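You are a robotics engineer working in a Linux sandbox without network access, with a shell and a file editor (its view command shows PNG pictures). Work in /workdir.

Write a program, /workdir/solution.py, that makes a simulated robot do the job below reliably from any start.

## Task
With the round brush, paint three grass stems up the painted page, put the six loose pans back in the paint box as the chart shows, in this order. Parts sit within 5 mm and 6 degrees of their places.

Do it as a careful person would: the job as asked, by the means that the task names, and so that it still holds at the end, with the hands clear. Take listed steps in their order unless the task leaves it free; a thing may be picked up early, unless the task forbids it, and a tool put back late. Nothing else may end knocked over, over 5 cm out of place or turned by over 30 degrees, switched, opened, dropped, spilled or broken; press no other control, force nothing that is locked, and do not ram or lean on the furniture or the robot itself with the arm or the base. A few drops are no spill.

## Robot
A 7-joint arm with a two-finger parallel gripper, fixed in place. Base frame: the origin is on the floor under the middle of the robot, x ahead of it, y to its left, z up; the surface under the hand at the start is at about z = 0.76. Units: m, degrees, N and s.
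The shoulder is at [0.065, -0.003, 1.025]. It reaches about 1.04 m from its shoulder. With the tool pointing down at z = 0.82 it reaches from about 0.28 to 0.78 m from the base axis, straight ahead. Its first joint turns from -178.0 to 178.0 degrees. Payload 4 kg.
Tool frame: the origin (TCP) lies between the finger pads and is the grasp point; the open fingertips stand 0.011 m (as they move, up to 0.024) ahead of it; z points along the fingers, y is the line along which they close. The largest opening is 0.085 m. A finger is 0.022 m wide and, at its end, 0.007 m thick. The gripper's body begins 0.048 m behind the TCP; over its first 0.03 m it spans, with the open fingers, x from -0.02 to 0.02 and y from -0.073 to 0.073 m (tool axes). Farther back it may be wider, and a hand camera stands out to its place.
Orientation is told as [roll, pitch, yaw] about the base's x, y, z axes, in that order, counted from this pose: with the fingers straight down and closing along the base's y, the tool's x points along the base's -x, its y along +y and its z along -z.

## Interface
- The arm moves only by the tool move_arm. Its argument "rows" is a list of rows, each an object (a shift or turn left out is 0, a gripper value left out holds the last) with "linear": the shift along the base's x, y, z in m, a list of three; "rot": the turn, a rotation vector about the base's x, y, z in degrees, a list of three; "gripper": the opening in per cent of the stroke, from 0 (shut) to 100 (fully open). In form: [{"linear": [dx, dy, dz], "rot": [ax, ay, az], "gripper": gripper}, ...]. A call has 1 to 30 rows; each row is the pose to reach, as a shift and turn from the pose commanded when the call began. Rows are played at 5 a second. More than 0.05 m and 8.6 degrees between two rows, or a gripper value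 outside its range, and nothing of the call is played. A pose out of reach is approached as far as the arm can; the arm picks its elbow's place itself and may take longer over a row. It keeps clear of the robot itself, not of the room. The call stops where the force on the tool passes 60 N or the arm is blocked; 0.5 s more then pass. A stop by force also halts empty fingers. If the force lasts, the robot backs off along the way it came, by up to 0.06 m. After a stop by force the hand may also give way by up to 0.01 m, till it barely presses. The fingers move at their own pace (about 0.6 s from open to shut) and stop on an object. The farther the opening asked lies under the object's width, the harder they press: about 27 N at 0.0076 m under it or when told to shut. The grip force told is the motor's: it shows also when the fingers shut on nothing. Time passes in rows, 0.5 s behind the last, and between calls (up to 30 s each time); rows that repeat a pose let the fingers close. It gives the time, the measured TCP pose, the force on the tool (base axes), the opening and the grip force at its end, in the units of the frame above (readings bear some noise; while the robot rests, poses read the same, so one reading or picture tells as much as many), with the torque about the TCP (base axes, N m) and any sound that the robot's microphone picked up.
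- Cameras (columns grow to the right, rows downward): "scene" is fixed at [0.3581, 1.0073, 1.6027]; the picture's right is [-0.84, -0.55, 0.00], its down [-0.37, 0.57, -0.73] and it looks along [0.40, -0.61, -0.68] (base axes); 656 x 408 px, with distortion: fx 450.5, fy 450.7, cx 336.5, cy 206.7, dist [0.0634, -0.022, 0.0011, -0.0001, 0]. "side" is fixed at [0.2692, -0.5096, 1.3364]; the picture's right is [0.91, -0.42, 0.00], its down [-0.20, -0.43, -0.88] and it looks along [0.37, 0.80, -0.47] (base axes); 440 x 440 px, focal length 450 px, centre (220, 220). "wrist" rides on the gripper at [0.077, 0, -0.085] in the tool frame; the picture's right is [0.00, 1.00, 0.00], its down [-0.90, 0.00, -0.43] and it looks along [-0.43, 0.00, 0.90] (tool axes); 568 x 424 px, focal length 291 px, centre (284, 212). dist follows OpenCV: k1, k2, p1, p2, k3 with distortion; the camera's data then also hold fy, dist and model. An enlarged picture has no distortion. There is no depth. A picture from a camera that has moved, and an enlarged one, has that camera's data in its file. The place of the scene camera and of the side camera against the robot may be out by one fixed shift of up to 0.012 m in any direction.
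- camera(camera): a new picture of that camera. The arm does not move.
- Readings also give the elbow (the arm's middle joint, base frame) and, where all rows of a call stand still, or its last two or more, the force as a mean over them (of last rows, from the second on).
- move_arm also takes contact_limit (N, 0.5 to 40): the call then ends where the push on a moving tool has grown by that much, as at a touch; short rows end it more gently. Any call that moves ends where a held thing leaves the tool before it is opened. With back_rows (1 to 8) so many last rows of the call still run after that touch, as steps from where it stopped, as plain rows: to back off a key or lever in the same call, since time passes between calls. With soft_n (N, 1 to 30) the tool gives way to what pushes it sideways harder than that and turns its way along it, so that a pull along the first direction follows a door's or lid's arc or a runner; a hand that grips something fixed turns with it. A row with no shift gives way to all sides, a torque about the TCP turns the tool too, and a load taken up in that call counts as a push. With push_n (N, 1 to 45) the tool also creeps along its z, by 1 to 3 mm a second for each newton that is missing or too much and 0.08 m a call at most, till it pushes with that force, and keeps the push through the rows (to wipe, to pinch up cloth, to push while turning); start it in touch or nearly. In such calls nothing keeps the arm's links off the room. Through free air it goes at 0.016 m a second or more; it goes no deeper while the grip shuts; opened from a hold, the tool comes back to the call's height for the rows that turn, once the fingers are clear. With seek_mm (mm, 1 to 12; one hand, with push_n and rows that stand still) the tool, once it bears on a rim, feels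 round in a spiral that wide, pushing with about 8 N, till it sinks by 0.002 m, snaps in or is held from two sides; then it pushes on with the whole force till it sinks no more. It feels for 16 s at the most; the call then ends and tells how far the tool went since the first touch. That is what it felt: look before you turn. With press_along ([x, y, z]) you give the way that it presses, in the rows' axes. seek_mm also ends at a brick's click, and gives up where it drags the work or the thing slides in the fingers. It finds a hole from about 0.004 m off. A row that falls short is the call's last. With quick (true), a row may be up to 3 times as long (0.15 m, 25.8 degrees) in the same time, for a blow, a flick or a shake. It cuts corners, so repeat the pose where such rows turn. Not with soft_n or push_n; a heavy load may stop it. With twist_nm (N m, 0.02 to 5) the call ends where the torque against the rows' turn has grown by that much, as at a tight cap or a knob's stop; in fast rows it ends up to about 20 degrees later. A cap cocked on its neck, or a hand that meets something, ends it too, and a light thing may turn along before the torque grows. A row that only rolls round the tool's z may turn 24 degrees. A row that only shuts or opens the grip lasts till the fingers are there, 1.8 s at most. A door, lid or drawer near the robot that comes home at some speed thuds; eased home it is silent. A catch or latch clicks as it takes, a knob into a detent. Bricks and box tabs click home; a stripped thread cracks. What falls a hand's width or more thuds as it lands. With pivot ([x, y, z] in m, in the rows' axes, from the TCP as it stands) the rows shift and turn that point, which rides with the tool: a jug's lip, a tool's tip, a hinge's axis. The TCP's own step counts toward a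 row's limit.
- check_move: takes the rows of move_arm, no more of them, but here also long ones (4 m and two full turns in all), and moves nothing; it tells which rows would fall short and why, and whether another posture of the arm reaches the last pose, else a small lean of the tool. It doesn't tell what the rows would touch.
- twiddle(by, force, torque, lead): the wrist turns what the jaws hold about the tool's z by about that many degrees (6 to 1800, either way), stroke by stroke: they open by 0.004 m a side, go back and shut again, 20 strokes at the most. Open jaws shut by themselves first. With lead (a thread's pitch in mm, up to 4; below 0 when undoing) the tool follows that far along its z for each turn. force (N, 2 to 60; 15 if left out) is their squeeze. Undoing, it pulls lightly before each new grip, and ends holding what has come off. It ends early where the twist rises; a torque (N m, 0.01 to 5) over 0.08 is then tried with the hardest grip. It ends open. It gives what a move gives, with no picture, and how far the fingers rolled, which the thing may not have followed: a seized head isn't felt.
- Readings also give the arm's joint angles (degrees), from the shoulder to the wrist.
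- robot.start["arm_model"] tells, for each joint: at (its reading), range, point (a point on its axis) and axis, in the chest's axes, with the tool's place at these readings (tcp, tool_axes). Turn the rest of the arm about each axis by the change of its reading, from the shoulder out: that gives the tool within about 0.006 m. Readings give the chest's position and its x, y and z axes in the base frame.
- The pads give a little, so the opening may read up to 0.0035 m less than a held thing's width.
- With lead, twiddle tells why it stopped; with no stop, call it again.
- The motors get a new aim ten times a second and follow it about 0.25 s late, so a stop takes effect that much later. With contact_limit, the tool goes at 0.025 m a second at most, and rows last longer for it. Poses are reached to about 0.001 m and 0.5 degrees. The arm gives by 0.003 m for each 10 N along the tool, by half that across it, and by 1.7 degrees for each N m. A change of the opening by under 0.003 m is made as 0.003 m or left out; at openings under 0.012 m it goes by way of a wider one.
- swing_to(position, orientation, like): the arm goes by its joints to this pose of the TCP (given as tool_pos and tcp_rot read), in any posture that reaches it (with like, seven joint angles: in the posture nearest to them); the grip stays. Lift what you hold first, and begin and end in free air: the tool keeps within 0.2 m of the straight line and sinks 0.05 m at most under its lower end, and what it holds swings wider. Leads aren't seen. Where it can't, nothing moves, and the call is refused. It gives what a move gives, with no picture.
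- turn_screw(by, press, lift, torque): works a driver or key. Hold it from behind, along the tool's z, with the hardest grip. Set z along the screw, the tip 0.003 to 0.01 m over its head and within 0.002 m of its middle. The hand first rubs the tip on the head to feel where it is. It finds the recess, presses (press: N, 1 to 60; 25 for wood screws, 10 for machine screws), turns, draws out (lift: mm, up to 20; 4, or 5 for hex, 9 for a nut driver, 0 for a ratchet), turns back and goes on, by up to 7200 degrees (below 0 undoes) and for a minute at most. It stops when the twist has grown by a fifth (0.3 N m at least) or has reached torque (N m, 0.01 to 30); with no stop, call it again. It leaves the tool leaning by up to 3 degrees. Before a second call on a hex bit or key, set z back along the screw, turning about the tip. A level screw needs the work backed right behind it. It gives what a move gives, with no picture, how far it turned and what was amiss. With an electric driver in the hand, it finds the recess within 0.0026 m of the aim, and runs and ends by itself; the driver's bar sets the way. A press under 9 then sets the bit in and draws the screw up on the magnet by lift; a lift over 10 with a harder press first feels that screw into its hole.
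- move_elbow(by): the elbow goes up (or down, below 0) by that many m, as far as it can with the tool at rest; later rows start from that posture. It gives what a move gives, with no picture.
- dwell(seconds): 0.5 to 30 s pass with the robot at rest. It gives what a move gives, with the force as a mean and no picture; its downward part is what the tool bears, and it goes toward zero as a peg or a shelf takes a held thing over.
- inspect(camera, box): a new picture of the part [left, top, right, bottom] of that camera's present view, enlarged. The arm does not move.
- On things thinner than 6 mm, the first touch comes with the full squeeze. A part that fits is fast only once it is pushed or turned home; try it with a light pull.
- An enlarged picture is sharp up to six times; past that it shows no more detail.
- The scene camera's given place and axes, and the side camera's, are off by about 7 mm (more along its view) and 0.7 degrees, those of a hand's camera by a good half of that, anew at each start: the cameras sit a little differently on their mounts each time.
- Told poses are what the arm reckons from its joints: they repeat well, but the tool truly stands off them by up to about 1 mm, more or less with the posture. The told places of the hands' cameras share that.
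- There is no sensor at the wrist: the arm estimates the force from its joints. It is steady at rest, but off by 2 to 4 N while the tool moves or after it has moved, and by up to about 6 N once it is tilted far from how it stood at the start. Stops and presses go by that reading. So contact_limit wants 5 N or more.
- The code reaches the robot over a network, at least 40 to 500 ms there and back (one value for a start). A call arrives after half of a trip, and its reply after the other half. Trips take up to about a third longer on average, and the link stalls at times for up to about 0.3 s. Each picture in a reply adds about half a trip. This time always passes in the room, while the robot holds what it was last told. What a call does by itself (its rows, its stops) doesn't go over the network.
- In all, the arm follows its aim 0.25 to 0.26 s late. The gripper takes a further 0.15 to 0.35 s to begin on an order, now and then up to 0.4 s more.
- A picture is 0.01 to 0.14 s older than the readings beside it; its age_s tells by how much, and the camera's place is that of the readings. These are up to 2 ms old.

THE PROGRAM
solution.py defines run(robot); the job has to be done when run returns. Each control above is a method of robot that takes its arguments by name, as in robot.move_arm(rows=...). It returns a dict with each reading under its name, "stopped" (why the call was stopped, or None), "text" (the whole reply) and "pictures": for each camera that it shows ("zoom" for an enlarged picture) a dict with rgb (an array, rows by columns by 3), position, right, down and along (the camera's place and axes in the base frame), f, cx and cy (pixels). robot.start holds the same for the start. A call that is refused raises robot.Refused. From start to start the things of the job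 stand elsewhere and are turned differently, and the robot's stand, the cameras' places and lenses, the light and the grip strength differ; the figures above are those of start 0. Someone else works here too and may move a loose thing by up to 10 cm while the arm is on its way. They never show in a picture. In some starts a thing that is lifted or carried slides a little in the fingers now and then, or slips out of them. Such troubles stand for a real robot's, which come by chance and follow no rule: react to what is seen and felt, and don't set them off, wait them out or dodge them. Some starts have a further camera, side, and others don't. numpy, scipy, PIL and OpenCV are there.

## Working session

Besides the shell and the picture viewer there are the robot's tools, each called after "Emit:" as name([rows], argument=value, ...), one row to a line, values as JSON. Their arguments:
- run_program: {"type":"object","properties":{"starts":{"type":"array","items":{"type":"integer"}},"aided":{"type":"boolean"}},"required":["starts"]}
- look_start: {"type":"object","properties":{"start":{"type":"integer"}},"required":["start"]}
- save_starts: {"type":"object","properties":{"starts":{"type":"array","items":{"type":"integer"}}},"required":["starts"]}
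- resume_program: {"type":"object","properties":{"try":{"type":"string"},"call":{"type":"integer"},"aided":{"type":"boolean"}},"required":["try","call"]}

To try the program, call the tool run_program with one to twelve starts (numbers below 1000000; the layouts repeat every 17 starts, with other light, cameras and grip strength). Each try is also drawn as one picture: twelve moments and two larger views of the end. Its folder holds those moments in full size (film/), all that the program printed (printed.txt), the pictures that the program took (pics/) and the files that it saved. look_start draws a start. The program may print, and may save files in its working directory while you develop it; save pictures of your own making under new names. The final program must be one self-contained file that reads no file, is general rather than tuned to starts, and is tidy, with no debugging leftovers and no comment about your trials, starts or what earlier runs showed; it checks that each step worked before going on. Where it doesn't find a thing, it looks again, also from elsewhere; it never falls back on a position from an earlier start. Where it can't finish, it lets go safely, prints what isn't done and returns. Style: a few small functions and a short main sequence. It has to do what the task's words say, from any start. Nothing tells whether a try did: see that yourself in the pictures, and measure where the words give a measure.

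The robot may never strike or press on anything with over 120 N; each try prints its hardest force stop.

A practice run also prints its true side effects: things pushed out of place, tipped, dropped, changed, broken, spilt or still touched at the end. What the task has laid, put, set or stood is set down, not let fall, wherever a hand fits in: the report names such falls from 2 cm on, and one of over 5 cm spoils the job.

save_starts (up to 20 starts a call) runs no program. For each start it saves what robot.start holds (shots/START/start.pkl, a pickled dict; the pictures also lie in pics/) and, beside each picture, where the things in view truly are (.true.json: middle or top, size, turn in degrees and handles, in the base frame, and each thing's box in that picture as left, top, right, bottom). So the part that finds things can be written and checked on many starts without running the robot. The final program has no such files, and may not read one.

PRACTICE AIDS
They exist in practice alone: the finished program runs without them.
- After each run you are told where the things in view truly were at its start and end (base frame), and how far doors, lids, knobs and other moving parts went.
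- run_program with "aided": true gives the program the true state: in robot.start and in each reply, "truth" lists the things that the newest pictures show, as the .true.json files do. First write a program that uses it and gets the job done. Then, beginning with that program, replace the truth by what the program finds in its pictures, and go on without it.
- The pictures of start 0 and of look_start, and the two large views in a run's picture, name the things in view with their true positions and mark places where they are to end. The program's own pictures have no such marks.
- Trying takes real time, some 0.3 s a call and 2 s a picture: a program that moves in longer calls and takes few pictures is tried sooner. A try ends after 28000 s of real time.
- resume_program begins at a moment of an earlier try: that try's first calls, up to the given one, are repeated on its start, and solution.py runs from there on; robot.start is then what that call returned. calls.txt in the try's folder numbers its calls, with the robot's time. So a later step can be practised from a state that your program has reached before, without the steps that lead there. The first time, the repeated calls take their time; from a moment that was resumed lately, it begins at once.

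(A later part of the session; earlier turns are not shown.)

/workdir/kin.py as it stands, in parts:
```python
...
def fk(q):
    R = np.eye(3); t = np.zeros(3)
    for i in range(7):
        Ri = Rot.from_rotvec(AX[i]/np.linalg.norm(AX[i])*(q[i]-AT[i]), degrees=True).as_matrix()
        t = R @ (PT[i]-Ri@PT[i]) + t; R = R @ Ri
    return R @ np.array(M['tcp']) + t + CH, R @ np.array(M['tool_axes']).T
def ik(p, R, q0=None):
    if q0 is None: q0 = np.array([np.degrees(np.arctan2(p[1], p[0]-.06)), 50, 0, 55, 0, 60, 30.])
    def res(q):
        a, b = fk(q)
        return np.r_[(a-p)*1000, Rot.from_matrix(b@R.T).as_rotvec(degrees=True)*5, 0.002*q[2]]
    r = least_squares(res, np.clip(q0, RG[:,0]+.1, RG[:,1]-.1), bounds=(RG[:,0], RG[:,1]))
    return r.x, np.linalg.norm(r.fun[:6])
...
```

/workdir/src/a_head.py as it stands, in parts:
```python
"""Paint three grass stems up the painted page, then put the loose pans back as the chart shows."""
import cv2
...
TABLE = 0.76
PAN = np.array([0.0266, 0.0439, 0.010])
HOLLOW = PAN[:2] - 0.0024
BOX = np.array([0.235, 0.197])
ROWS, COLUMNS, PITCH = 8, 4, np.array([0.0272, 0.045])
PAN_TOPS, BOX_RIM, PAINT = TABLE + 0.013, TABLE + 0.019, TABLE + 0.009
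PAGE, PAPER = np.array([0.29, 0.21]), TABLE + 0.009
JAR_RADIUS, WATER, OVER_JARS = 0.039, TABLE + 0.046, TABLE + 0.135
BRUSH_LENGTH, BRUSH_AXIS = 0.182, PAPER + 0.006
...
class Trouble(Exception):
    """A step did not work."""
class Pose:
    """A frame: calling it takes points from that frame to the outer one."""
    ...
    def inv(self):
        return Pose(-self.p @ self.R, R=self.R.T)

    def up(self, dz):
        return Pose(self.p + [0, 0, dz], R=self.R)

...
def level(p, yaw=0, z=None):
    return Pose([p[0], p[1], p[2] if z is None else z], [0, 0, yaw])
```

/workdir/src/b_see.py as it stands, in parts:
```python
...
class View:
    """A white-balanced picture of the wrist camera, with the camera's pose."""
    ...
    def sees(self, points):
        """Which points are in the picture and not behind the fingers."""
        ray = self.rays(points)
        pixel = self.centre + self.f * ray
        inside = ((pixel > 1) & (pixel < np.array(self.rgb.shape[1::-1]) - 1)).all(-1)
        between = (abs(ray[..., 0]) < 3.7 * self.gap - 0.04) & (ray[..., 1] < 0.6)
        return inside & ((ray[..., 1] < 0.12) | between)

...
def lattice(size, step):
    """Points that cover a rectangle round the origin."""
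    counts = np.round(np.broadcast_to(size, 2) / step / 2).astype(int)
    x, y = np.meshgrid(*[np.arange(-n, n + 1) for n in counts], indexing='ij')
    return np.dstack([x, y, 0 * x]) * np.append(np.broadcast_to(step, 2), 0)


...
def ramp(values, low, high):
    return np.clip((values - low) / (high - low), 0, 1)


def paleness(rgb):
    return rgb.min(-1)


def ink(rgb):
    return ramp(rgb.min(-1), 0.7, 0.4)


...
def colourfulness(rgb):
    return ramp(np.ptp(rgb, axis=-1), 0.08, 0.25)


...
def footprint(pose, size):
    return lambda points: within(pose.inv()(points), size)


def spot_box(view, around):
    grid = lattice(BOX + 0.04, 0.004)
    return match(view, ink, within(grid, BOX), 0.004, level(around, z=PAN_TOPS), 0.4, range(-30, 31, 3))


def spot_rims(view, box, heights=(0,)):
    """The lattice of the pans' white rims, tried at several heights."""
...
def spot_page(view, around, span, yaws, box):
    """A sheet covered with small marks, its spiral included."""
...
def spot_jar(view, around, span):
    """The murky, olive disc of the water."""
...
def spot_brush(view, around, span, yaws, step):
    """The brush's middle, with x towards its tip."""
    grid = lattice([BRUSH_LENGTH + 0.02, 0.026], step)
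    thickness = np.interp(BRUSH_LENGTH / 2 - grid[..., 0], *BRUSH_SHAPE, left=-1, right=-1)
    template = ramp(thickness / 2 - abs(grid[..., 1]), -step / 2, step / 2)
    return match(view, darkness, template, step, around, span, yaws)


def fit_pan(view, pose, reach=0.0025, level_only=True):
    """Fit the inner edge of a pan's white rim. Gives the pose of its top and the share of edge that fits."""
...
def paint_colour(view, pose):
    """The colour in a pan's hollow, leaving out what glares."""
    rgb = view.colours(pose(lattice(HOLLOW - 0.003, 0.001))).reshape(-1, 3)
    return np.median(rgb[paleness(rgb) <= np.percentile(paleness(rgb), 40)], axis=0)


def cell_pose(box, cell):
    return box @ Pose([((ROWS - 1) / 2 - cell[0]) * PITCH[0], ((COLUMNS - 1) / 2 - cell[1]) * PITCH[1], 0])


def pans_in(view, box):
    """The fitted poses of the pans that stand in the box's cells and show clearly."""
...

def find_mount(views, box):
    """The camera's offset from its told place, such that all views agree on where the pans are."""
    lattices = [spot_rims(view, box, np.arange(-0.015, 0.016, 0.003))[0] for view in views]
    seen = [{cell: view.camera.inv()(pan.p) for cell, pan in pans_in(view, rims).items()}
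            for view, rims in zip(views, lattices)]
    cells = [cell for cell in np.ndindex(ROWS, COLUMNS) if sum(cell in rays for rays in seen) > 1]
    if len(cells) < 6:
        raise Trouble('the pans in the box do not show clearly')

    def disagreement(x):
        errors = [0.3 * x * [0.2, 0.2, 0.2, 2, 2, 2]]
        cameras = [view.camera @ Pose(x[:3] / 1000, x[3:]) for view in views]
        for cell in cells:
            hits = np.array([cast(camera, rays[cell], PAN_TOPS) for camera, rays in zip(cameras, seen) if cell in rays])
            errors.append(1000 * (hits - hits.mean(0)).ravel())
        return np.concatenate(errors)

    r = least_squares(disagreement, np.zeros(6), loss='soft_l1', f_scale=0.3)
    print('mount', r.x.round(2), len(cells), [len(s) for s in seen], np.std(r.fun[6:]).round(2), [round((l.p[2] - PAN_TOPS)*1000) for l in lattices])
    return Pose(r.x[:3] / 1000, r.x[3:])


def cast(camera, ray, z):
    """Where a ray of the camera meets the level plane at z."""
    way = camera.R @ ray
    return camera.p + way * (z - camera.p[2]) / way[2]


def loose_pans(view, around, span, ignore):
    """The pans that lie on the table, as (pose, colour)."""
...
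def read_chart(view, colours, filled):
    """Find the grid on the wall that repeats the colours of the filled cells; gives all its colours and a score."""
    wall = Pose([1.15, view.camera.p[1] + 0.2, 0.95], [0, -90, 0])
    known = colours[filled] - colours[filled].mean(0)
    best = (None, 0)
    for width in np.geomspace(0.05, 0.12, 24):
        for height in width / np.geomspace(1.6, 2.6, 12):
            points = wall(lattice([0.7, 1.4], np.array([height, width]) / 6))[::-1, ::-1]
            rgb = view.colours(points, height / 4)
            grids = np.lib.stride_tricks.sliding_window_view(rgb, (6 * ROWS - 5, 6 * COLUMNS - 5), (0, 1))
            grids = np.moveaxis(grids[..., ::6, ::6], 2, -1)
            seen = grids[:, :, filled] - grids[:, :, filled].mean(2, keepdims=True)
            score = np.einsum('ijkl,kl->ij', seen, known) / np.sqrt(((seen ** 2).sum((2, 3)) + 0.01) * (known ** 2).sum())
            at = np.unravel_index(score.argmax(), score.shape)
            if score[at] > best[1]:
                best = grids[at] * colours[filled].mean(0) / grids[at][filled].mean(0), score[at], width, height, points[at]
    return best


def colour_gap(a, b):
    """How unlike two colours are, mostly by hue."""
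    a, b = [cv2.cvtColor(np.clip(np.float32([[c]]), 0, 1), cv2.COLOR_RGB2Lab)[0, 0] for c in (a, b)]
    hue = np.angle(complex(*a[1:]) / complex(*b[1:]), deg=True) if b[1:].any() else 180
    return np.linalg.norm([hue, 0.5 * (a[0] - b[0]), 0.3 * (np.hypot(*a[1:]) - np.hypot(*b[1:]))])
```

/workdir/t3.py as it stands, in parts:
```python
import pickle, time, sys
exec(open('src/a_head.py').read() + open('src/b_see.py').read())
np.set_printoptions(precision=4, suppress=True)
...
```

```bash
cd /workdir; python - <<'EOF'
s = open('src/b_see.py').read()
s = s.replace("np.geomspace(0.05, 0.12, 24)", "np.geomspace(0.055, 0.115, 25)").replace("np.geomspace(1.6, 2.6, 12)", "np.geomspace(2.2, 2.9, 10)")
s = s.replace("    print('mount'", "    log('mount'")
s = s.replace('''grids[at][filled].mean(0), score[at], width, height, points[at]''', '''grids[at][filled].mean(0), score[at]''')
s += '''def read_cells(views, box):
    """The colour in each cell of the box, and which cells are filled: the others show the plain grey floor."""
    colours, unlike_floor = np.zeros((ROWS, COLUMNS, 3)), np.zeros((ROWS, COLUMNS))
    for cell in np.ndindex(ROWS, COLUMNS):
        place = cell_pose(box, cell)
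        clear = [view for view in views if view.sees(place(lattice(HOLLOW, HOLLOW / 2))).all()]
        if not clear:
            raise Trouble('a part of the box is out of sight')
        colours[cell] = min((paint_colour(view, place) for view in clear), key=min)
        middle = min(np.median(view.colours(place(lattice(HOLLOW / 2, 0.001)))) for view in clear)
        unlike_floor[cell] = np.ptp(colours[cell]) + abs(middle - 0.57) + max(0, 0.3 - colours[cell].mean())
    log('floor', np.sort(unlike_floor, axis=None)[:9].round(2), [divmod(int(k), 4) for k in np.argsort(unlike_floor, axis=None)[:9]])
    return colours, unlike_floor > np.sort(unlike_floor, axis=None)[LOOSE - 1]


def brush_swivel(view, tool):
    """How far the held brush has turned between the fingers, from where its tip shows against a blank ground."""
    angles = np.arange(-30, 30.1, 0.25)
    tips = np.array([(tool @ held_tip(angle)).p for angle in angles])
    across = np.arange(-0.002, 0.0021, 0.0005)[:, None] * tool.R[:, 1]
    pale = paleness(view.colours(tips[:, None] + across)).min(1)
    beyond = np.cumsum(ramp(pale / np.percentile(pale, 90), 0.5, 0.8) - 0.5)
    return angles[beyond.argmin()]


'''
open('src/b_see.py', 'w').write(s)
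s = open('src/a_head.py').read()
s = s.replace("ROWS, COLUMNS, PITCH = 8, 4,", "ROWS, COLUMNS, LOOSE, PITCH = 8, 4, 6,")
s += '''def tool_pose(p, rpy):
    """A pose of the tool, with the angles counted as the robot tells them."""
    return Pose(p, rpy) @ Pose(rpy=(0, 180, 0))


# Places on the hand, and how it holds things (the tool's pose in the thing's frame).
CAMERA = np.array([0.077, 0, -0.085])
FINGER_CORNER = np.array([-0.011, 0, 0.0218])
PAN_GRIP = tool_pose([-0.003, 0, -0.004], (0, 20, 180)) @ Pose(-FINGER_CORNER)
BRUSH_GRIP = tool_pose([0.0087, 0, 0.0208], (0, -20, 0))
BRUSH_PINCH = 0.016


def held_tip(swivel):
    """The held brush's tip in the tool's frame, x along the brush."""
    pinch = BRUSH_GRIP.inv() @ Pose([BRUSH_PINCH, 0, 0], (0, -swivel, 0))
    return pinch @ Pose([BRUSH_LENGTH / 2 - BRUSH_PINCH, 0, 0])


'''
open('src/a_head.py', 'w').write(s)
EOF
cat > src/c_hand.py <<'EOF'
# ---------------------------------------------------------------- moving

class Hand:
    """The robot's tool, moved in straight lines from its measured pose."""

    def __init__(self, robot):
        self.robot, self.state, self.mount = robot, robot.start, Pose()

    @property
    def pose(self):
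        return tool_pose(self.state['tool_pos'], self.state['tcp_rot'])

    @property
    def gap(self):
        return self.state['finger_gap']

    def play(self, rows, **options):
        self.state = self.robot.move_arm(rows=rows, **options)
        return self.state['stopped']

    def move(self, goal, step=0.04, **options):
        """Go to the goal with `step` metres a row. Gives the reason if the move was stopped."""
        while True:
            shift = goal.p - self.pose.p
            turn = Rotation.from_matrix(goal.R @ self.pose.R.T).as_rotvec(degrees=True)
            count = int(max(np.linalg.norm(shift) / step, np.linalg.norm(turn) / 8)) + 1
            parts = np.arange(1, min(count, 30) + 1) / count
            stopped = self.play([{'linear': list(k * shift), 'rot': list(k * turn)} for k in parts], **options)
            if stopped or count <= 30 or np.linalg.norm(goal.p - self.pose.p) > np.linalg.norm(shift) * (1 - parts[-1] / 2) + 0.01:
                return stopped

    def go(self, goal, step=0.04):
        stopped = self.move(goal, step)
        if stopped or np.linalg.norm(goal.p - self.pose.p) > 0.005:
            raise Trouble(stopped or 'a place is out of reach')

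    def settle(self, goal):
        """Go to the goal and take out what is left of the error."""
        self.go(goal, 0.015)
        for _ in range(4):
            if np.linalg.norm((goal.p - self.pose.p)[:2]) > 0.00025:
                self.go(goal)

    def feel_down(self, z, step=0.0005):
        """Sink gently to the height z. Tells whether the tool touched something on the way."""
        return bool(self.move(self.pose.up(z - self.pose.p[2]), step, contact_limit=5))

    def rise(self, z):
        if self.pose.p[2] < z - 0.002:
            self.move(self.pose.up(z - self.pose.p[2]), 0.02)

    def swing(self, goal, wrist):
        """Go by the joints, to the elbow-up posture whose last three joints are nearest to `wrist`."""
        rpy = Rotation.from_matrix((goal @ Pose(rpy=(0, 180, 0))).R).as_euler('xyz', degrees=True)
        bearing = np.degrees(np.arctan2(goal.p[1], goal.p[0]))
        self.state = self.robot.swing_to(position=list(goal.p), orientation=list(rpy), like=[bearing, 45, 0, 70, *wrist])
        self.go(goal)

    def grip(self, gap):
        self.play([{'gripper': min(100, gap / 0.00085)}] * 3)

    def look(self, around=None, size=0):
        """A picture of the wrist camera; with a pose and a size, enlarged on that rectangle."""
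        if around is None:
            picture = self.robot.camera(camera='wrist')['pictures']['wrist']
            return View(picture, self.mount, self.gap)
        whole = self.robot.start['pictures']['wrist']
        camera = self.pose @ tool_pose(self.robot.start['tool_pos'], self.robot.start['tcp_rot']).inv() @ View(whole, self.mount, 0).camera
        corners = camera.inv()(around(lattice(size, np.asarray(size) / 2))).reshape(-1, 3)
        pixels = corners[:, :2] / corners[:, 2:] * whole['f'] + [whole['cx'], whole['cy']]
        frame = np.array(whole['rgb'].shape[1::-1])
        extent = frame * np.clip((np.ptp(pixels, axis=0) / frame).max(), 1 / 6, 1)
        corner = np.clip((pixels.min(0) + pixels.max(0) - extent) / 2, 0, frame - extent)
        reply = self.robot.inspect(camera='wrist', box=[int(x) for x in (*corner, *(corner + extent))])
        return View(reply['pictures']['zoom'], self.mount, self.gap)

    def view_from(self, target, distance, tilt=20, yaw=180):
        """Move so that the target lies in the middle of what the fingers leave free of the picture."""
        turned = tool_pose(target, (0, tilt, yaw))
        self.move(turned @ Pose(-CAMERA - distance * np.array([-0.2, 0, 0.98])))


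EOF
cat > src/d_job.py <<'EOF'
# ---------------------------------------------------------------- finding the things

class Desk:
    """Where the things stand, and which colour belongs in which empty cell."""

    def __init__(self, hand):
        hand.rise(1.0)
        hand.grip(0.085)
        hand.swing(tool_pose([0.66, 0.22, 1.14], (0, 25, 180)), (0, 70, -20))
        self.survey = [hand.look()]
        self.box = self.search(hand, 'paint box', 0.6, lambda view: spot_box(view, (0.7, 0.2)))
        self.study_box(hand)
        self.page = self.search(hand, 'painted page', 0.35, lambda view: spot_page(
            view, level((0.7, 0.3, PAPER)), 0.35, range(-24, 25, 3), self.box))
        self.jar = self.search(hand, 'water jar', 0.6, lambda view: spot_jar(view, (0.75, 0.2), 0.45))
        self.study_jar(hand)
        self.study_chart(hand)
        self.study_page(hand)

    def search(self, hand, name, enough, spot):
        """Spot a thing in the pictures from high up, taking more from other places where needed."""
        places = [(0.72, 0.2), (0.6, 0.4), (0.6, 0.0), (0.78, 0.0), (0.72, 0.42)]
        for k, place in enumerate(places):
            if k == len(self.survey):
                hand.view_from([*place, TABLE], 0.48)
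                self.survey.append(hand.look())
            pose, score = spot(self.survey[k])
            log(name, k, pose.p, pose.yaw, score)
            if score > enough:
                return pose
        raise Trouble(f'the {name} was not found')

    def study_box(self, hand):
        views = []
        for tilt, yaw in (5, 180), (30, 180), (22, 240):
            hand.view_from(self.box.p, 0.29, tilt, self.box.yaw + yaw)
            views.append(hand.look(self.box, BOX))
        hand.mount = find_mount(views, self.box)
        for view in views + self.survey:
            view.camera = view.camera @ hand.mount
        self.box = spot_rims(views[0], self.box)[0]
        self.colours, self.filled = read_cells(views + self.survey, self.box)
        greenness = np.where(self.filled, self.colours @ [-1, 1, -1], -1)
        self.green = cell_pose(self.box, np.unravel_index(greenness.argmax(), greenness.shape))
        log('box', self.box.p, self.box.yaw, 'green', self.green.p)

    def study_jar(self, hand):
        hand.view_from(self.jar.p, 0.40, 35)
        jar, score = spot_jar(hand.look(), self.jar.p, 0.05)
        log('jar', jar.p, score)
        if score > 0.6:
            self.jar = jar

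    def study_chart(self, hand):
        for bearing in 20, 35, 5, -15:
            hand.move(Pose(rpy=(0, 0, bearing)) @ tool_pose([0.83, 0, 1.26], (0, 60, 180)))
            self.chart, score = read_chart(hand.look(), self.colours, self.filled)
            log('chart', score)
            if score > 0.85:
                return
        raise Trouble('the chart was not found')

    def study_page(self, hand):
        for tilt in 20, 25, 15:
            hand.view_from(self.page.p, 0.42, tilt, 180 + self.page.yaw + 10)
            page, score = spot_page(hand.look(), self.page, 0.08, range(-7, 8), self.box)
            log('page', page.p, page.yaw, score)
            shift, self.page = np.linalg.norm(page.p - self.page.p), page
            if score > 0.5 and shift < 0.03:
                return
        raise Trouble('the painted page does not show clearly')

    def clear_spot(self, near, radius):
        """The bare place on the table that is nearest to the given one."""
        view, points = self.survey[0], level(near, z=TABLE)(lattice(0.5, 0.004))
        rgb = view.colours(points, 0.004)
        bare = (np.maximum(ink(rgb), colourfulness(rgb)) < 0.5) & view.sees(points) & ~footprint(self.page, PAGE + 0.02)(points)
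        room = cv2.distanceTransform(bare.astype(np.uint8), cv2.DIST_L2, 3) * 0.004
        cost = np.linalg.norm(points[..., :2] - near[:2], axis=-1) + 20 * np.maximum(0, radius - room)
        return points.reshape(-1, 3)[cost.argmin()]


# ---------------------------------------------------------------- painting

def find_brush(hand, desk, near):
    """Look for the brush round a place, and then further off."""
    for shift, distance in ((0, 0, 0), 0.33), ((-0.06, -0.06, 0), 0.45), ((0.06, 0, 0), 0.45):
        hand.view_from(near + shift, distance, 15, 195)
        brush, score = spot_brush(hand.look(), level(near, z=BRUSH_AXIS), 0.18, range(0, 180, 4), 0.002)
        log('brush', brush.p, brush.yaw, score)
        if score > 0.7:
            view = hand.look(brush, [0.24, 0.08])
            found = [spot_brush(view, brush, 0.03, np.arange(-3, 3.1, 0.5) + way, 0.0007) for way in (0, 180)]
            log('  ', [(b.p, b.yaw, s) for b, s in found])
            return max(found, key=lambda pair: pair[1])[0]
    raise Trouble('the round brush was not found')


def take_brush(hand, desk):
    """Grip the brush by its belly and lift it. Gives the pose that it lay in."""
    near = desk.page([-PAGE[0] / 2, 0, 0])
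    for _ in range(4):
        brush = find_brush(hand, desk, near)
        hand.swing((brush @ Pose([-0.09, 0, 0.14]) @ BRUSH_GRIP), (-20, 65, -115))
        hand.move(brush @ Pose([-0.01, 0, 0.06]) @ BRUSH_GRIP)
        again, score = spot_brush(hand.look(), brush, 0.02, np.arange(-4, 4.1, 0.5), 0.0007)
        log('brush again', again.p, again.yaw, score)
        near = brush.p
        if score > 0.7:
            brush = again
            hand.grip(0.03)
            hand.go((brush @ BRUSH_GRIP).up(0.015))
            hand.feel_down((brush @ BRUSH_GRIP).p[2], 0.002)
            hand.grip(0)
            hand.rise(0.92)
            if holds_brush(hand):
                return brush
        hand.grip(0.085)
        hand.rise(0.92)
    raise Trouble('the round brush could not be picked up')


def holds_brush(hand):
    return 0.006 < hand.gap < 0.015


class Brush:
    """The brush in the hand, held upright and moved by its tip."""

    def __init__(self, hand, desk):
        self.hand, self.desk, self.swivel = hand, desk, 0
        self.rest = take_brush(hand, desk)
        hand.swing(self.tool([*desk.box.p[:2], OVER_JARS], 15), (0, -45, -10))

    def tool(self, tip, facing):
        return Pose(tip, (0, 93, facing + 180)) @ held_tip(self.swivel).inv()

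    def go(self, tip, facing, step=0.04):
        self.hand.go(self.tool(tip, facing), step)

    def check(self, facing):
        """See how the brush sits in the fingers."""
        hand = self.hand
        self.swivel = brush_swivel(hand.look(hand.pose @ held_tip(0) @ Pose(rpy=(0, 90, 0)), [0.08, 0.02]), hand.pose)
        log('swivel', self.swivel)

    def touch(self, point, facing):
        """Set the tip down on a point; gives the height at which it met something."""
        self.go(point + [0, 0, 0.04], facing)
        self.go(point + [0, 0, 0.008], facing, 0.02)
        if not self.hand.feel_down(self.hand.pose.p[2] - 0.02):
            raise Trouble('the brush met nothing')
        z = (self.hand.pose @ held_tip(self.swivel)).p[2]
        log('touch', z - point[2])
        return z

    def load(self):
        """Wet the brush in the jar and rub it in the green pan."""
        jar, green = self.desk.jar.p, self.desk.green
        between = (jar + green.p) / 2
        self.go([*green.p[:2], OVER_JARS], 15)
        self.go([*between[:2], OVER_JARS], 15)
        self.check(15)
        self.go([*jar[:2], OVER_JARS], 15)
        self.go([*jar[:2], WATER - 0.014], 15, 0.015)
        self.hand.robot.dwell(seconds=2)
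        self.go([*jar[:2], OVER_JARS], 15, 0.02)
        self.go([*green.p[:2], OVER_JARS], 15)
        self.touch(np.array([*green.p[:2], PAINT]), 15)
        for _ in range(2):
            self.hand.play([{'linear': list(green.R[:, 1] * 0.004 * np.sin(k * np.pi / 4))} for k in range(1, 25)])
        self.hand.rise(self.hand.pose.p[2] + 0.05)

    def stroke(self, foot, head):
        """Draw a line; gives the share of it that shows on the page afterwards."""
        line = level((foot + head) / 2, self.desk.page.yaw)
        watch = line([-0.10, -0.09, 0.07])
        self.go(watch, 70)
        before = self.hand.look(line, [STEM + 0.02, 0.04])
        lift = self.touch(foot, 75) - PAPER - 0.001
        self.go(foot + [0, 0, lift], 75)
        self.go(head + [0, 0, lift], 75, 0.006)
        self.hand.rise(self.hand.pose.p[2] + 0.04)
        self.go(watch, 70)
        return painted_share(before, self.hand.look(line, [STEM + 0.02, 0.04]), line)

    def put_back(self):
        hand, lying = self.hand, self.rest @ Pose([BRUSH_LENGTH / 2, 0, 0]) @ held_tip(self.swivel).inv()
        hand.rise(0.95)
        hand.swing(lying @ Pose([0.07, 0, -0.12]), (-20, 65, -115))
        hand.go(lying.up(0.02))
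        hand.feel_down(lying.p[2], 0.001)
        hand.grip(0.03)
        hand.rise(0.92)
        hand.grip(0.085)


STEM = 0.135


def painted_share(before, after, line):
    points = line(lattice([STEM - 0.01, 0.03], 0.001))
    old, new = (view.colours(points, 0.002)[..., 0] for view in (before, after))
    change = abs(new / np.median(new / old) - old)
    return (cv2.dilate(change, np.ones((3, 7))) > 0.06).mean(0).max()


def paint_stems(hand, desk):
    brush = Brush(hand, desk)
    for across in -0.06, -0.02, 0.02:
        foot, head = desk.page([[0.028 - PAGE[0] / 2, across, 0], [0.028 + STEM - PAGE[0] / 2, across, 0]])
        brush.load()
        log('stem', brush.stroke(foot, head))
    brush.put_back()


# ---------------------------------------------------------------- putting the pans back

def sort_pans(hand, desk):
    """Which loose pan belongs in which empty cell, as {cell: (pose, colour)}."""
    cells, pans = [tuple(cell) for cell in np.argwhere(~desk.filled)], []
    for offset in (-0.21, 0), (-0.26, 0.18), (-0.26, -0.18), (-0.12, -0.2), (-0.12, 0.2):
        centre = desk.box([*offset, 0])
        hand.view_from(centre, 0.38, 0)
        pans += [new for new in loose_pans(hand.look(), centre, [0.2, 0.4], footprint(desk.box, BOX + 0.01))
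                 if all(np.linalg.norm(new[0].p - pan.p) > 0.02 for pan, _ in pans)]
        if len(pans) >= len(cells):
            break
    gaps = np.array([[colour_gap(desk.chart[cell], colour) for _, colour in pans] for cell in cells])
    log(gaps.round())
    return {cells[i]: pans[j] for i, j in zip(*linear_sum_assignment(gaps))}


def find_pan(hand, desk, near, colour):
    for shift, distance in ((0, 0, 0), 0.30), ((-0.08, 0.08, 0), 0.38), ((0, -0.1, 0), 0.38):
        hand.view_from(near + shift, distance, 0)
        pans = loose_pans(hand.look(), near, 0.25, footprint(desk.box, BOX + 0.01))
        pans = sorted((colour_gap(colour, seen), k, pan) for k, (pan, seen) in enumerate(pans))
        if pans and pans[0][0] < 12:
            return pans[0][2]
    raise Trouble('a loose pan was not found')


def take_pan(hand, desk, pan, colour):
    """Grip a pan by the top of its ends and lift it."""
    for _ in range(4):
        hand.go((pan @ PAN_GRIP).up(0.04))
        hand.grip(0.056)
        view = hand.look(pan, [0.05, 0.07])
        seen, share = fit_pan(view, pan, 0.004)
        log('pan', seen.p, seen.yaw, share, colour_gap(colour, paint_colour(view, seen)))
        if share > 0.6 and colour_gap(colour, paint_colour(view, seen)) < 12:
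            hand.go((seen @ PAN_GRIP).up(0.007), 0.02)
            hand.feel_down((seen @ PAN_GRIP).p[2], 0.002)
            hand.grip(PAN[1] - 0.008)
            hand.rise(hand.pose.p[2] + 0.026)
            if abs(hand.gap - PAN[1]) < 0.003:
                return
        hand.grip(0.085)
        hand.rise(0.88)
        pan = find_pan(hand, desk, pan.p, colour)
    raise Trouble('a loose pan could not be picked up')


def free_place(view, desk, cell):
    """Where a pan fits into a cell, judged by the pans round it."""
    place = cell_pose(desk.box, cell)
    near = {}
    for step in np.ndindex(3, 3):
        step = np.array(step) - 1
        other = cell + step
        if step.any() and (0 <= other).all() and (other < desk.filled.shape).all() and desk.filled[tuple(other)]:
            pan, share = fit_pan(view, cell_pose(desk.box, other))
            log('    ', step, (place.inv()(pan.p)[:2] * 1000).round(1), round(pan.yaw, 1), round(share, 2))
            if share > 0.5:
                near[tuple(step)] = place.inv()(pan.p)
    offset = np.zeros(3)
    for axis, steps in enumerate(([(-1, 0), (1, 0)], [(0, -1), (0, 1)])):
        sides = [near[step][axis] for step in steps if step in near]
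        if sides:
            offset[axis] = np.mean(sides) if len(sides) == 2 else sides[0] - np.sign(sides[0]) * (PAN[axis] + 0.0012)
    return place @ Pose(offset)


def seat_pan(hand, desk, cell):
    place = cell_pose(desk.box, cell)
    hand.go((place @ Pose([-0.05, 0, 0.023]) @ PAN_GRIP), 0.03)
    held = hand.pose @ PAN_GRIP.inv()
    held, share = fit_pan(hand.look(held, [0.045, 0.06]), held, 0.003, False)
    grip = held.inv() @ hand.pose
    off = PAN_GRIP @ grip.inv()
    log('held', (off.p * 1000).round(2), Rotation.from_matrix(off.R).as_euler('xyz', degrees=True).round(1), share)
    place = free_place(hand.look(place, [0.085, 0.145]), desk, cell)
    lean = {0: 7, COLUMNS - 1: -7}.get(cell[1], 0)
    goal = place @ Pose(rpy=(lean, 0, 0)) @ grip
    hand.go(goal.up(0.023))
    hand.settle(goal.up(0.012 + (0.003 if lean else 0)))
    touched = hand.feel_down(goal.p[2] + (0.008 if lean else 0.005))
    log('in', touched, (hand.pose.p - goal.p) * 1000)
    hand.grip(PAN[1] + 0.005)
    hand.rise(hand.pose.p[2] + 0.022)
    pan, share = fit_pan(hand.look(place, [0.05, 0.07]), place, 0.003, False)
    log('seated', (place.inv()(pan.p) * 1000).round(1), round(pan.tilt, 1), round(pan.yaw - place.yaw, 1), share)
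    desk.filled[cell] = True


def put_pans_back(hand, desk):
    hand.swing(tool_pose([*desk.box([-0.12, 0, 0])[:2], 1.0], (0, 0, 180)), (0, 80, -15))
    for cell, (pan, colour) in sort_pans(hand, desk).items():
        log('cell', cell)
        take_pan(hand, desk, pan, colour)
        seat_pan(hand, desk, cell)


def run(robot):
    hand = Hand(robot)
    desk = Desk(hand)
    paint_stems(hand, desk)
    put_pans_back(hand, desk)
    hand.rise(0.95)
EOF
cat > src/z_dev.py <<'EOF'


np.set_printoptions(precision=4, suppress=True, linewidth=200)
def log(*a):
    print(*[round(float(x), 3) if isinstance(x, (float, np.floating)) else x for x in a])

_play = Hand.play
def play(self, rows, **o):
    r = _play(self, rows, **o)
    L = self.state
    print('  ~', L['t'], L['tool_pos'], L['tcp_rot'], 'F', L['force'], 'gap', L['finger_gap'], 'q', [round(q) for q in L['joint angles']], (r or '')[:90], 'SHORT' if 'reach' in L['text'] else '')
    return r
Hand.play = play
EOF
cat > build.sh <<'EOF'
#!/bin/bash
cd /workdir
cat src/a_head.py src/b_see.py src/c_hand.py src/d_job.py src/z_dev.py "$@" > solution.py
python -c "import solution"
EOF
chmod +x build.sh; ./build.sh
```

```text
(no output)
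```

Emit:
run_program(starts=[0])

```text
start 0: the program crashed; ended at 57 s after 31 calls; force stops 0; side effects: none; picture: runs/012_start0/film.png
truly, at the start (base frame, m): round brush middle [0.621, 0.456, 0.775], turned 92.0 degrees; painted page middle [0.759, 0.466, 0.769], turned to -0.0 degrees (shut 0.0, open 180.0); orange paint pan middle [0.573, 0.05, 0.765], turned 12.0 degrees; scarlet paint pan middle [0.548, 0.296, 0.765], turned -12.0 degrees; olive green paint pan middle [0.566, 0.225, 0.765], turned -17.0 degrees; lemon yellow paint pan middle [0.545, -0.017, 0.765], turned 3.0 degrees; sky blue paint pan middle [0.547, 0.358, 0.765], turned -24.0 degrees; mint green paint pan middle [0.581, 0.135, 0.765], turned -4.0 degrees
truly, at the end (base frame, m): round brush middle [0.622, 0.456, 0.899], turned 92.0 degrees; painted page middle [0.759, 0.466, 0.769], turned to -0.0 degrees (shut 0.0, open 180.0); orange paint pan middle [0.573, 0.05, 0.765], turned 12.0 degrees; scarlet paint pan middle [0.548, 0.296, 0.765], turned -12.0 degrees; olive green paint pan middle [0.566, 0.225, 0.765], turned -17.0 degrees; lemon yellow paint pan middle [0.545, -0.017, 0.765], turned 3.0 degrees; sky blue paint pan middle [0.547, 0.358, 0.765], turned -24.0 degrees; mint green paint pan middle [0.581, 0.135, 0.765], turned -4.0 degrees; sketchbook middle [0.759, 0.47, 0.769], turned -88.0 degrees; crimson paint pan middle [0.652, 0.255, 0.768], turned -95.0 degrees; rose madder paint pan middle [0.679, 0.254, 0.768], turned -95.0 degrees; carmine paint pan middle [0.706, 0.249, 0.768], turned -95.0 degrees; vermilion paint pan middle [0.734, 0.249, 0.768], turned -95.0 degrees; ochre yellow paint pan middle [0.648, 0.211, 0.768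], turned -95.0 degrees; red paint pan middle [0.761, 0.246, 0.768], turned -95.0 degrees; sketchbook cover middle [0.749, 0.695, 0.762], turned to 180.0 degrees (shut 0.0, open 180.0)
truly, parts that move: painted page turns from 0 (shut) to 180 (open) degrees: -0 at the start, -0 to -0 on the way, -0 at the end; sketchbook cover turns from 0 (shut) to 180 (open) degrees: 180 at the start, 180 to 180 on the way, 180 at the end
5.6 [0.631, 0.4369, 1.0685] [-0.1, 24.8, -167.0] F [0.4, -5.6, -0.2] gap 0.0852 q [32, 46, -32, 42, 39, 76, -41]  
page [0.7594 0.467  0.769 ] 3.0 0.747
  ~ 38.1 [0.544, 0.4414, 0.9955] [0.0, 15.2, -164.8] F [2.0, -2.8, -0.1] gap 0.0852 q [31, 45, -35, 58, 35, 73, -47]  
brush [0.6207 0.4576 0.775 ] 92.0 0.934
   [(array([0.6214, 0.4576, 0.775 ]), np.float64(92.5), np.float32(0.8951678)), (array([0.621 , 0.4513, 0.775 ]), np.float64(-87.50000000000003), np.float32(0.8476558))]
  ~ 44.6 [0.6251, 0.3775, 0.9359] [-0.2, -19.7, 92.6] F [-0.5, -2.1, -0.1] gap 0.0852 q [31, 50, 13, 52, -30, 73, -103]  
  ~ 46.6 [0.6218, 0.4552, 0.8569] [0.3, -20.1, 92.4] F [0.3, -4.2, -0.2] gap 0.0852 q [36, 60, 13, 46, -31, 68, -107]  
brush again [0.622 0.459 0.775] 92.5 0.906
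  ~ 49.6 [0.6215, 0.4553, 0.8559] [0.3, -20.1, 92.4] F [1.5, -2.5, 1.0] gap 0.0304 q [36, 60, 13, 47, -31, 67, -107]  
  ~ 50.7 [0.6221, 0.4684, 0.8112] [-0.2, -19.8, 92.7] F [2.1, -3.0, 1.1] gap 0.0304 q [37, 64, 12, 47, -32, 63, -107]  
  ~ 53.0 [0.6214, 0.4676, 0.7956] [-0.2, -19.8, 92.6] F [1.2, -2.5, 1.5] gap 0.0304 q [37, 65, 12, 48, -32, 61, -106]  
  ~ 54.8 [0.6215, 0.4676, 0.7958] [-0.2, -19.7, 92.6] F [1.3, -2.4, 1.7] gap 0.0116 q [37, 65, 12, 48, -32, 61, -106]  
  ~ 56.9 [0.6217, 0.4677, 0.9196] [-0.2, -19.7, 92.6] F [0.6, -2.9, 0.5] gap 0.0116 q [36, 59, 14, 38, -30, 76, -113]  
Traceback (most recent call last):
  File "solution.py", line 746, in run
    paint_stems(hand, desk)
    ~~~~~~~~~~~^^^^^^^^^^^^
  File "solution.py", line 637, in paint_stems
    brush = Brush(hand, desk)
  File "solution.py", line 561, in __init__
    hand.swing(self.tool([*desk.box.p[:2], OVER_JARS], 15), (0, -45, -10))
    ~~~~~~~~~~^^^^^^^^^^^^^^^^^^^^^^^^^^^^^^^^^^^^^^^^^^^^^^^^^^^^^^^^^^^^
  File "solution.py", line 402, in swing
    self.state = self.robot.swing_to(position=list(goal.p), orientation=list(rpy), like=[bearing, 45, 0, 70, *wrist])
                 ~~~~~~~~~~~~~~~~~~~^^^^^^^^^^^^^^^^^^^^^^^^^^^^^^^^^^^^^^^^^^^^^^^^^^^^^^^^^^^^^^^^^^^^^^^^^^^^^^^^^
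Refused: it found no way there; nothing moved
```

```bash
cd /workdir; head -24 runs/012_start0/printed.txt | cut -c1-200; cat > t7.py <<'EOF'
from kin import *
exec(open('src/a_head.py').read())
def path(q0, q1):
    P = np.array([fk(q0 + (q1-q0)*t)[0] for t in np.linspace(0, 1, 41)])
    d = (P[-1]-P[0]); k = np.clip((P-P[0])@d/(d@d), 0, 1)
    return round(np.linalg.norm(P-P[0]-k[:, None]*d, axis=1).max(), 3), round(min(P[0, 2], P[-1, 2]) - P[:, 2].min(), 3)
q0 = np.array([36, 59, 14, 38, -30, 76, -113.])
for bx in ((0.742, 0.178), (0.642, 0.128), (0.742, 0.078), (0.692, 0.278)):
    T = Pose([*bx, OVER_JARS], (0, 93, 195)) @ held_tip(0).inv()
    q1, e = ik(T.p, T.R, np.array([15, 45, 0, 100, 0, -45, -10.])); print(bx, q1.round(), path(q0, q1))
    for z in (0.95, 1.0):
      for pitch in (0, 20, 30):
        V = tool_pose([bx[0]-0.06, bx[1]+0.05, z], (0, pitch, 195)); qv, e = ik(V.p, V.R, np.array([15, 45, 0, 70, 0, 60, -10.]))
        print('   ', z, pitch, qv.round(), round(e, 1), path(qv, q1), path(q0, qv))
EOF
python t7.py
```

```text
  ~ 1.2 [0.2617, 0.3781, 1.0117] [0.0, 0.0, 0.1] F [0.0, -0.2, -0.1] gap 0.0852 q [61, 18, -2, 91, 0, 71, 118]  
  ~ 10.2 [0.6603, 0.2191, 1.1402] [0.1, 25.0, 180.0] F [1.0, -1.5, 0.6] gap 0.0852 q [23, 29, -4, 55, 13, 73, -27]  
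paint box 0 [0.7421 0.1795 0.773 ] -6.0 0.821
  ~ 12.5 [0.7062, 0.1838, 0.9703] [-0.3, 5.2, 173.9] F [-0.4, -2.3, 1.4] gap 0.0852 q [15, 52, -6, 39, 6, 84, -25]  
  ~ 14.4 [0.6263, 0.1916, 0.9359] [-0.1, 30.1, 173.9] F [1.0, -5.4, -0.7] gap 0.0852 q [27, 30, 1, 97, 31, 31, -56]  
  ~ 16.9 [0.6882, 0.1047, 0.9507] [0.3, 22.0, -125.7] F [-2.2, -2.4, 0.0] gap 0.0852 q [-25, 51, -57, 71, 32, 59, 29]  
mount [ 1.97 -1.55 -3.13 -0.3   0.03 -0.5 ] 25 [25, 20, 24] 0.18 [0, 0, 0]
floor [0.08 0.08 0.08 0.09 0.1  0.12 0.29 0.32 0.37] [(3, 2), (5, 1), (6, 1), (2, 2), (2, 0), (1, 0), (7, 3), (2, 3), (1, 2)]
box [0.742  0.1785 0.773 ] -5.0 green [0.7846 0.1974 0.773 ]
painted page 0 [0.7585 0.4369 0.769 ] 6.0 0.65
water jar 0 [0.957 0.014 0.806] 0.0 0.767
  ~ 25.8 [0.7832, 0.0144, 1.0593] [-0.1, 34.9, 179.9] F [-0.7, -1.0, 1.0] gap 0.0852 q [-16, 39, -36, 66, 34, 49, -22]  
jar [0.957 0.014 0.806] 0.881
  ~ 28.4 [0.78, 0.2834, 1.2594] [-0.4, 59.7, -160.5] F [1.3, -5.4, 0.3] gap 0.0852 q [3, 32, -38, 59, 40, 38, -25]  
chart 0.98
  ~ 34.0 [0.6581, 0.4076, 1.0782] [0.0, 20.3, -163.9] F [0.2, -2.0, 1.5] gap 0.0852 q [30, 51, -34, 28, 37, 86, -29]  
page [0.7594 0.467  0.769 ] 3.0 0.73
  ~ 35.6 [0.631, 0.4369, 1.0685] [-0.1, 24.8, -167.0] F [0.4, -5.6, -0.2] gap 0.0852 q [32, 46, -32, 42, 39, 76, -41]  
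page [0.7594 0.467  0.769 ] 3.0 0.747
  ~ 38.1 [0.544, 0.4414, 0.9955] [0.0, 15.2, -164.8] F [2.0, -2.8, -0.1] gap 0.0852 q [31, 45, -35, 58, 35, 73, -47]  
brush [0.6207 0.4576 0.775 ] 92.0 0.934
   [(array([0.6214, 0.4576, 0.775 ]), np.float64(92.5), np.float32(0.8951678)), (array([0.621 , 0.4513, 0.775 ]), np.float64(-87.50000000000003), np.float32(0.8476558))]
  ~ 44.6 [0.6251, 0.3775, 0.9359] [-0.2, -19.7, 92.6] F [-0.5, -2.1, -0.1] gap 0.0852 q [31, 50, 13, 52, -30, 73, -103]  
  ~ 46.6 [0.6218, 0.4552, 0.8569] [0.3, -20.1, 92.4] F [0.3, -4.2, -0.2] gap 0.0852 q [36, 60, 13, 46, -31, 68, -107]  
(0.742, 0.178) [ 14.  38.  -0. 119.   1. -50.  -0.] (np.float64(0.118), np.float64(0.038))
    0.95 0 [20. 56.  0. 34. -0. 90. -5.] 0.0 (np.float64(0.111), np.float64(0.061)) (np.float64(0.007), np.float64(0.0))
    0.95 20 [21. 39. -0. 72.  3. 49. -7.] 0.0 (np.float64(0.058), np.float64(0.028)) (np.float64(0.018), np.float64(0.0))
    0.95 30 [ 22.  34.  -0.  86.   6.  31. -11.] 0.0 (np.float64(0.038), np.float64(0.015)) (np.float64(0.029), np.float64(0.0))
    1.0 0 [ 20.  57.   0.  23.  -0. 100.  -5.] 0.0 (np.float64(0.117), np.float64(0.066)) (np.float64(0.007), np.float64(0.0))
    1.0 20 [21. 37. -0. 66.  2. 57. -7.] 0.0 (np.float64(0.063), np.float64(0.033)) (np.float64(0.016), np.float64(0.0))
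    1.0 30 [ 22.  31.  -0.  81.   5.  38. -10.] 0.0 (np.float64(0.046), np.float64(0.019)) (np.float64(0.026), np.float64(0.0))
(0.642, 0.128) [  9.  33.  -0. 138.   6. -65.  -1.] (np.float64(0.165), np.float64(0.054))
    0.95 0 [19. 37. -0. 72. -0. 71. -4.] 0.0 (np.float64(0.109), np.float64(0.071)) (np.float64(0.022), np.float64(0.0))
    0.95 20 [20. 25. -0. 97.  2. 38. -6.] 0.0 (np.float64(0.062), np.float64(0.034)) (np.float64(0.041), np.float64(0.0))
    0.95 30 [ 20.  21.  -0. 108.   7.  21. -11.] 0.0 (np.float64(0.042), np.float64(0.019)) (np.float64(0.054), np.float64(0.0))
    1.0 0 [19. 35. -0. 66. -0. 79. -4.] 0.0 (np.float64(0.105), np.float64(0.079)) (np.float64(0.019), np.float64(0.0))
    1.0 20 [20. 22. -0. 91.  2. 47. -6.] 0.0 (np.float64(0.062), np.float64(0.041)) (np.float64(0.037), np.float64(0.0))
    1.0 30 [ 20.  17.  -0. 103.   5.  30.  -9.] 0.0 (np.float64(0.047), np.float64(0.025)) (np.float64(0.048), np.float64(0.0))
(0.742, 0.078) [ -1.  37.   0. 121.  19. -52.  -7.] (np.float64(0.138), np.float64(0.04))
    0.95 0 [12. 50. -0. 46. -0. 84.  3.] 0.0 (np.float64(0.11), np.float64(0.059)) (np.float64(0.019), np.float64(0.0))
    0.95 20 [11. 35. -0. 79. -2. 46.  5.] 0.0 (np.float64(0.06), np.float64(0.026)) (np.float64(0.033), np.float64(0.0))
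    0.95 30 [10. 31. -0. 92. -5. 28.  8.] 0.0 (np.float64(0.041), np.float64(0.013)) (np.float64(0.043), np.float64(0.0))
    1.0 0 [12. 50.  0. 38. -0. 92.  3.] 0.0 (np.float64(0.107), np.float64(0.064)) (np.float64(0.018), np.float64(0.0))
    1.0 20 [11. 33. -0. 73. -2. 54.  5.] 0.0 (np.float64(0.054), np.float64(0.031)) (np.float64(0.031), np.float64(0.0))
    1.0 30 [10. 28. -0. 87. -4. 36.  7.] 0.0 (np.float64(0.034), np.float64(0.016)) (np.float64(0.04), np.float64(0.0))
(0.692, 0.278) [ 31.  38.  -0. 120. -20. -52.   8.] (np.float64(0.101), np.float64(0.033))
    0.95 0 [ 30.  55.   0.  36.  -0.  89. -15.] 0.0 (np.float64(0.112), np.float64(0.059)) (np.float64(0.005), np.float64(0.0))
    0.95 20 [ 32.  39.  -0.  72.   8.  50. -21.] 0.0 (np.float64(0.063), np.float64(0.03)) (np.float64(0.014), np.float64(0.0))
    0.95 30 [ 34.  34.   0.  85.  17.  33. -31.] 0.0 (np.float64(0.053), np.float64(0.02)) (np.float64(0.029), np.float64(0.001))
    1.0 0 [ 30.  56.   0.  25.  -0.  99. -15.] 0.0 (np.float64(0.142), np.float64(0.064)) (np.float64(0.004), np.float64(0.0))
    1.0 20 [ 32.  37.  -0.  66.   7.  58. -20.] 0.0 (np.float64(0.086), np.float64(0.034)) (np.float64(0.011), np.float64(0.0))
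    1.0 30 [ 34.  31.   0.  80.  15.  41. -28.] 0.0 (np.float64(0.07), np.float64(0.022)) (np.float64(0.024), np.float64(0.0))
```

```bash
cd /workdir; python - <<'EOF'
s = open('src/b_see.py').read()
a = s.index('def find_mount'); b = s.index('def cast')
s = s[:a] + '''def calibrate(views, box):
    """The camera's offset from its told place and the box's pose, such that every view shows the pans on their grid."""
    sights = []
    for view in views:
        rims = spot_rims(view, box, np.arange(-0.015, 0.016, 0.003))[0]
        sights += [(view.camera, view.camera.inv()(pan.p), cell) for cell, pan in pans_in(view, rims).items()]
    if len(sights) < 20:
        raise Trouble('the pans in the box do not show clearly')

    def poses(x):
        return Pose(x[:3] / 1000, x[3:6]), box @ level([x[6] / 1000, x[7] / 1000, 0], x[8])

    def errors(x):
        mount, grid = poses(x)
        off = [cell_pose(grid, cell).inv()(cast(camera @ mount, ray, PAN_TOPS)) for camera, ray, cell in sights]
        return np.append(np.array(off) * [2000, 1000, 0], 2 * x[3:6])

    r = least_squares(errors, np.zeros(9), loss='soft_l1')
    log('mount', r.x.round(2), len(sights), r.fun[:-3].reshape(-1, 3).std(0) / [2, 1, 1])
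    return poses(r.x)


''' + s[b:]
open('src/b_see.py', 'w').write(s)
s = open('src/d_job.py').read()
s = s.replace('''        hand.mount = find_mount(views, self.box)
''', '''        hand.mount, self.box = calibrate(views, self.box)
''').replace('''        self.box = spot_rims(views[0], self.box)[0]
''', '')
s = s.replace('''        hand.swing(self.tool([*desk.box.p[:2], OVER_JARS], 15), (0, -45, -10))
''', '''        go_midway(hand, desk)
        hand.swing(self.tool([*desk.green.p[:2], OVER_JARS], 15), (0, -45, -10))
''')
s = s.replace('''        hand.rise(0.95)
        hand.swing(lying @ Pose([0.07, 0, -0.12]), (-20, 65, -115))
''', '''        self.go([*self.desk.green.p[:2], OVER_JARS], 15)
        go_midway(hand, self.desk)
        hand.swing(lying @ Pose([0.07, 0, -0.12]), (-20, 65, -115))
''')
s = s.replace('''def find_brush(''', '''def go_midway(hand, desk):
    """A pose over the box from which the arm can swing to all its working postures."""
    hand.swing(tool_pose([*desk.box([-0.06, 0.05, 0])[:2], 0.97], (0, 25, 195)), (0, 45, -10))


def find_brush(''')
s = s.replace('''    hand.swing(tool_pose([*desk.box([-0.12, 0, 0])[:2], 1.0], (0, 0, 180)), (0, 80, -15))
''', '''    go_midway(hand, desk)
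''')
open('src/d_job.py', 'w').write(s)
EOF
./build.sh; cat > t8.py <<'EOF'
from solution import *
from t3 import load, tr
import pickle
def V(p, m=Pose()): return View(p, m, p['gap'])
for s in (0,1,8,10,13,14,16):
    D = load(s); box, sb = spot_box(V(D['survey']), (0.7, 0.2))
    m, box = calibrate([V(D[n]) for n in ('box1', 'box2', 'box3')], box); print(box.p, box.yaw)
    if s == 0:
        for n in ('box1', 'box3'):
            P = pans_in(V(D[n], m), box)
            O = np.full((8, 4, 2), np.nan)
            for c, p in P.items(): O[c] = cell_pose(box, c).inv()(p.p)[:2]*1000
            print(np.c_[O[..., 0], O[..., 1]].round(1))
EOF
python t8.py
```

```text
mount [ 1.36 -1.95  1.18 -0.1   0.16 -0.23  0.2  -0.78  0.7 ] 46 [0.2024 0.9243 0.    ]
[0.7422 0.1787 0.773 ] -5.301154222642295
[[ nan -0.2  0.1  nan  nan -0.2  0.   nan]
 [ nan -0.1  0.1  nan  nan -1.1 -0.4  nan]
 [ nan -0.   nan  nan  nan -0.9  nan  nan]
 [-0.2  0.1  nan  nan  1.1  1.5  nan  nan]
 [-0.2  0.   nan  nan  1.7  1.2  nan  nan]
 [-0.1  nan  nan  nan -0.4  nan  nan  nan]
 [ nan  nan  nan  nan  nan  nan  nan  nan]
 [ 0.1 -0.   nan  nan  0.   0.8  nan  nan]]
[[-0.   0.3 -0.   nan -0.8 -0.4 -0.   nan]
 [ nan -0.2 -0.   nan  nan -1.5 -0.5  nan]
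 [ nan -0.2  nan  0.3  nan -0.9  nan -0.9]
 [ nan  nan  nan  0.3  nan  nan  nan  0.3]
 [ nan -0.2 -0.   0.2  nan  1.  -0.3  0.2]
 [ nan  nan  0.   nan  nan  nan -0.1  nan]
 [-0.2  nan  0.1  nan  1.   nan -0.2  nan]
 [-0.   0.   0.1  nan  0.   1.   1.1  nan]]
mount [-1.24  0.04  1.74  0.18 -0.11  0.15 -1.74  2.65  0.67] 54 [0.1608 0.9061 0.    ]
[0.6906 0.1272 0.773 ] -5.332957140785966
mount [ 1.74  0.86 -6.84  0.42  0.15 -0.03 -3.11 -5.8   0.55] 52 [0.1868 0.8887 0.    ]
[0.641 0.128 0.773] -5.453722910408668
mount [-0.68  0.98  5.27  0.24 -0.42 -0.27 -3.28  7.2   0.95] 48 [0.1631 0.8119 0.    ]
[0.7402 0.0783 0.773 ] -5.052589190336558
mount [-0.99  0.56 -3.81  0.11  0.15 -0.07 -3.25 -4.48  0.53] 43 [0.1682 0.986  0.    ]
[0.641  0.1293 0.773 ] -5.473815874468796
mount [ 0.72 -1.45 -3.22  0.16 -0.03 -0.06 -0.47  0.33  0.76] 44 [0.166  0.8106 0.    ]
[0.6916 0.2776 0.773 ] -5.241865408969997
mount [-2.3   2.54  8.15  0.21  0.07 -0.02 -5.46  1.84  0.71] 48 [0.168  0.8391 0.    ]
[0.7404 0.1775 0.773 ] -5.290622551916626
```

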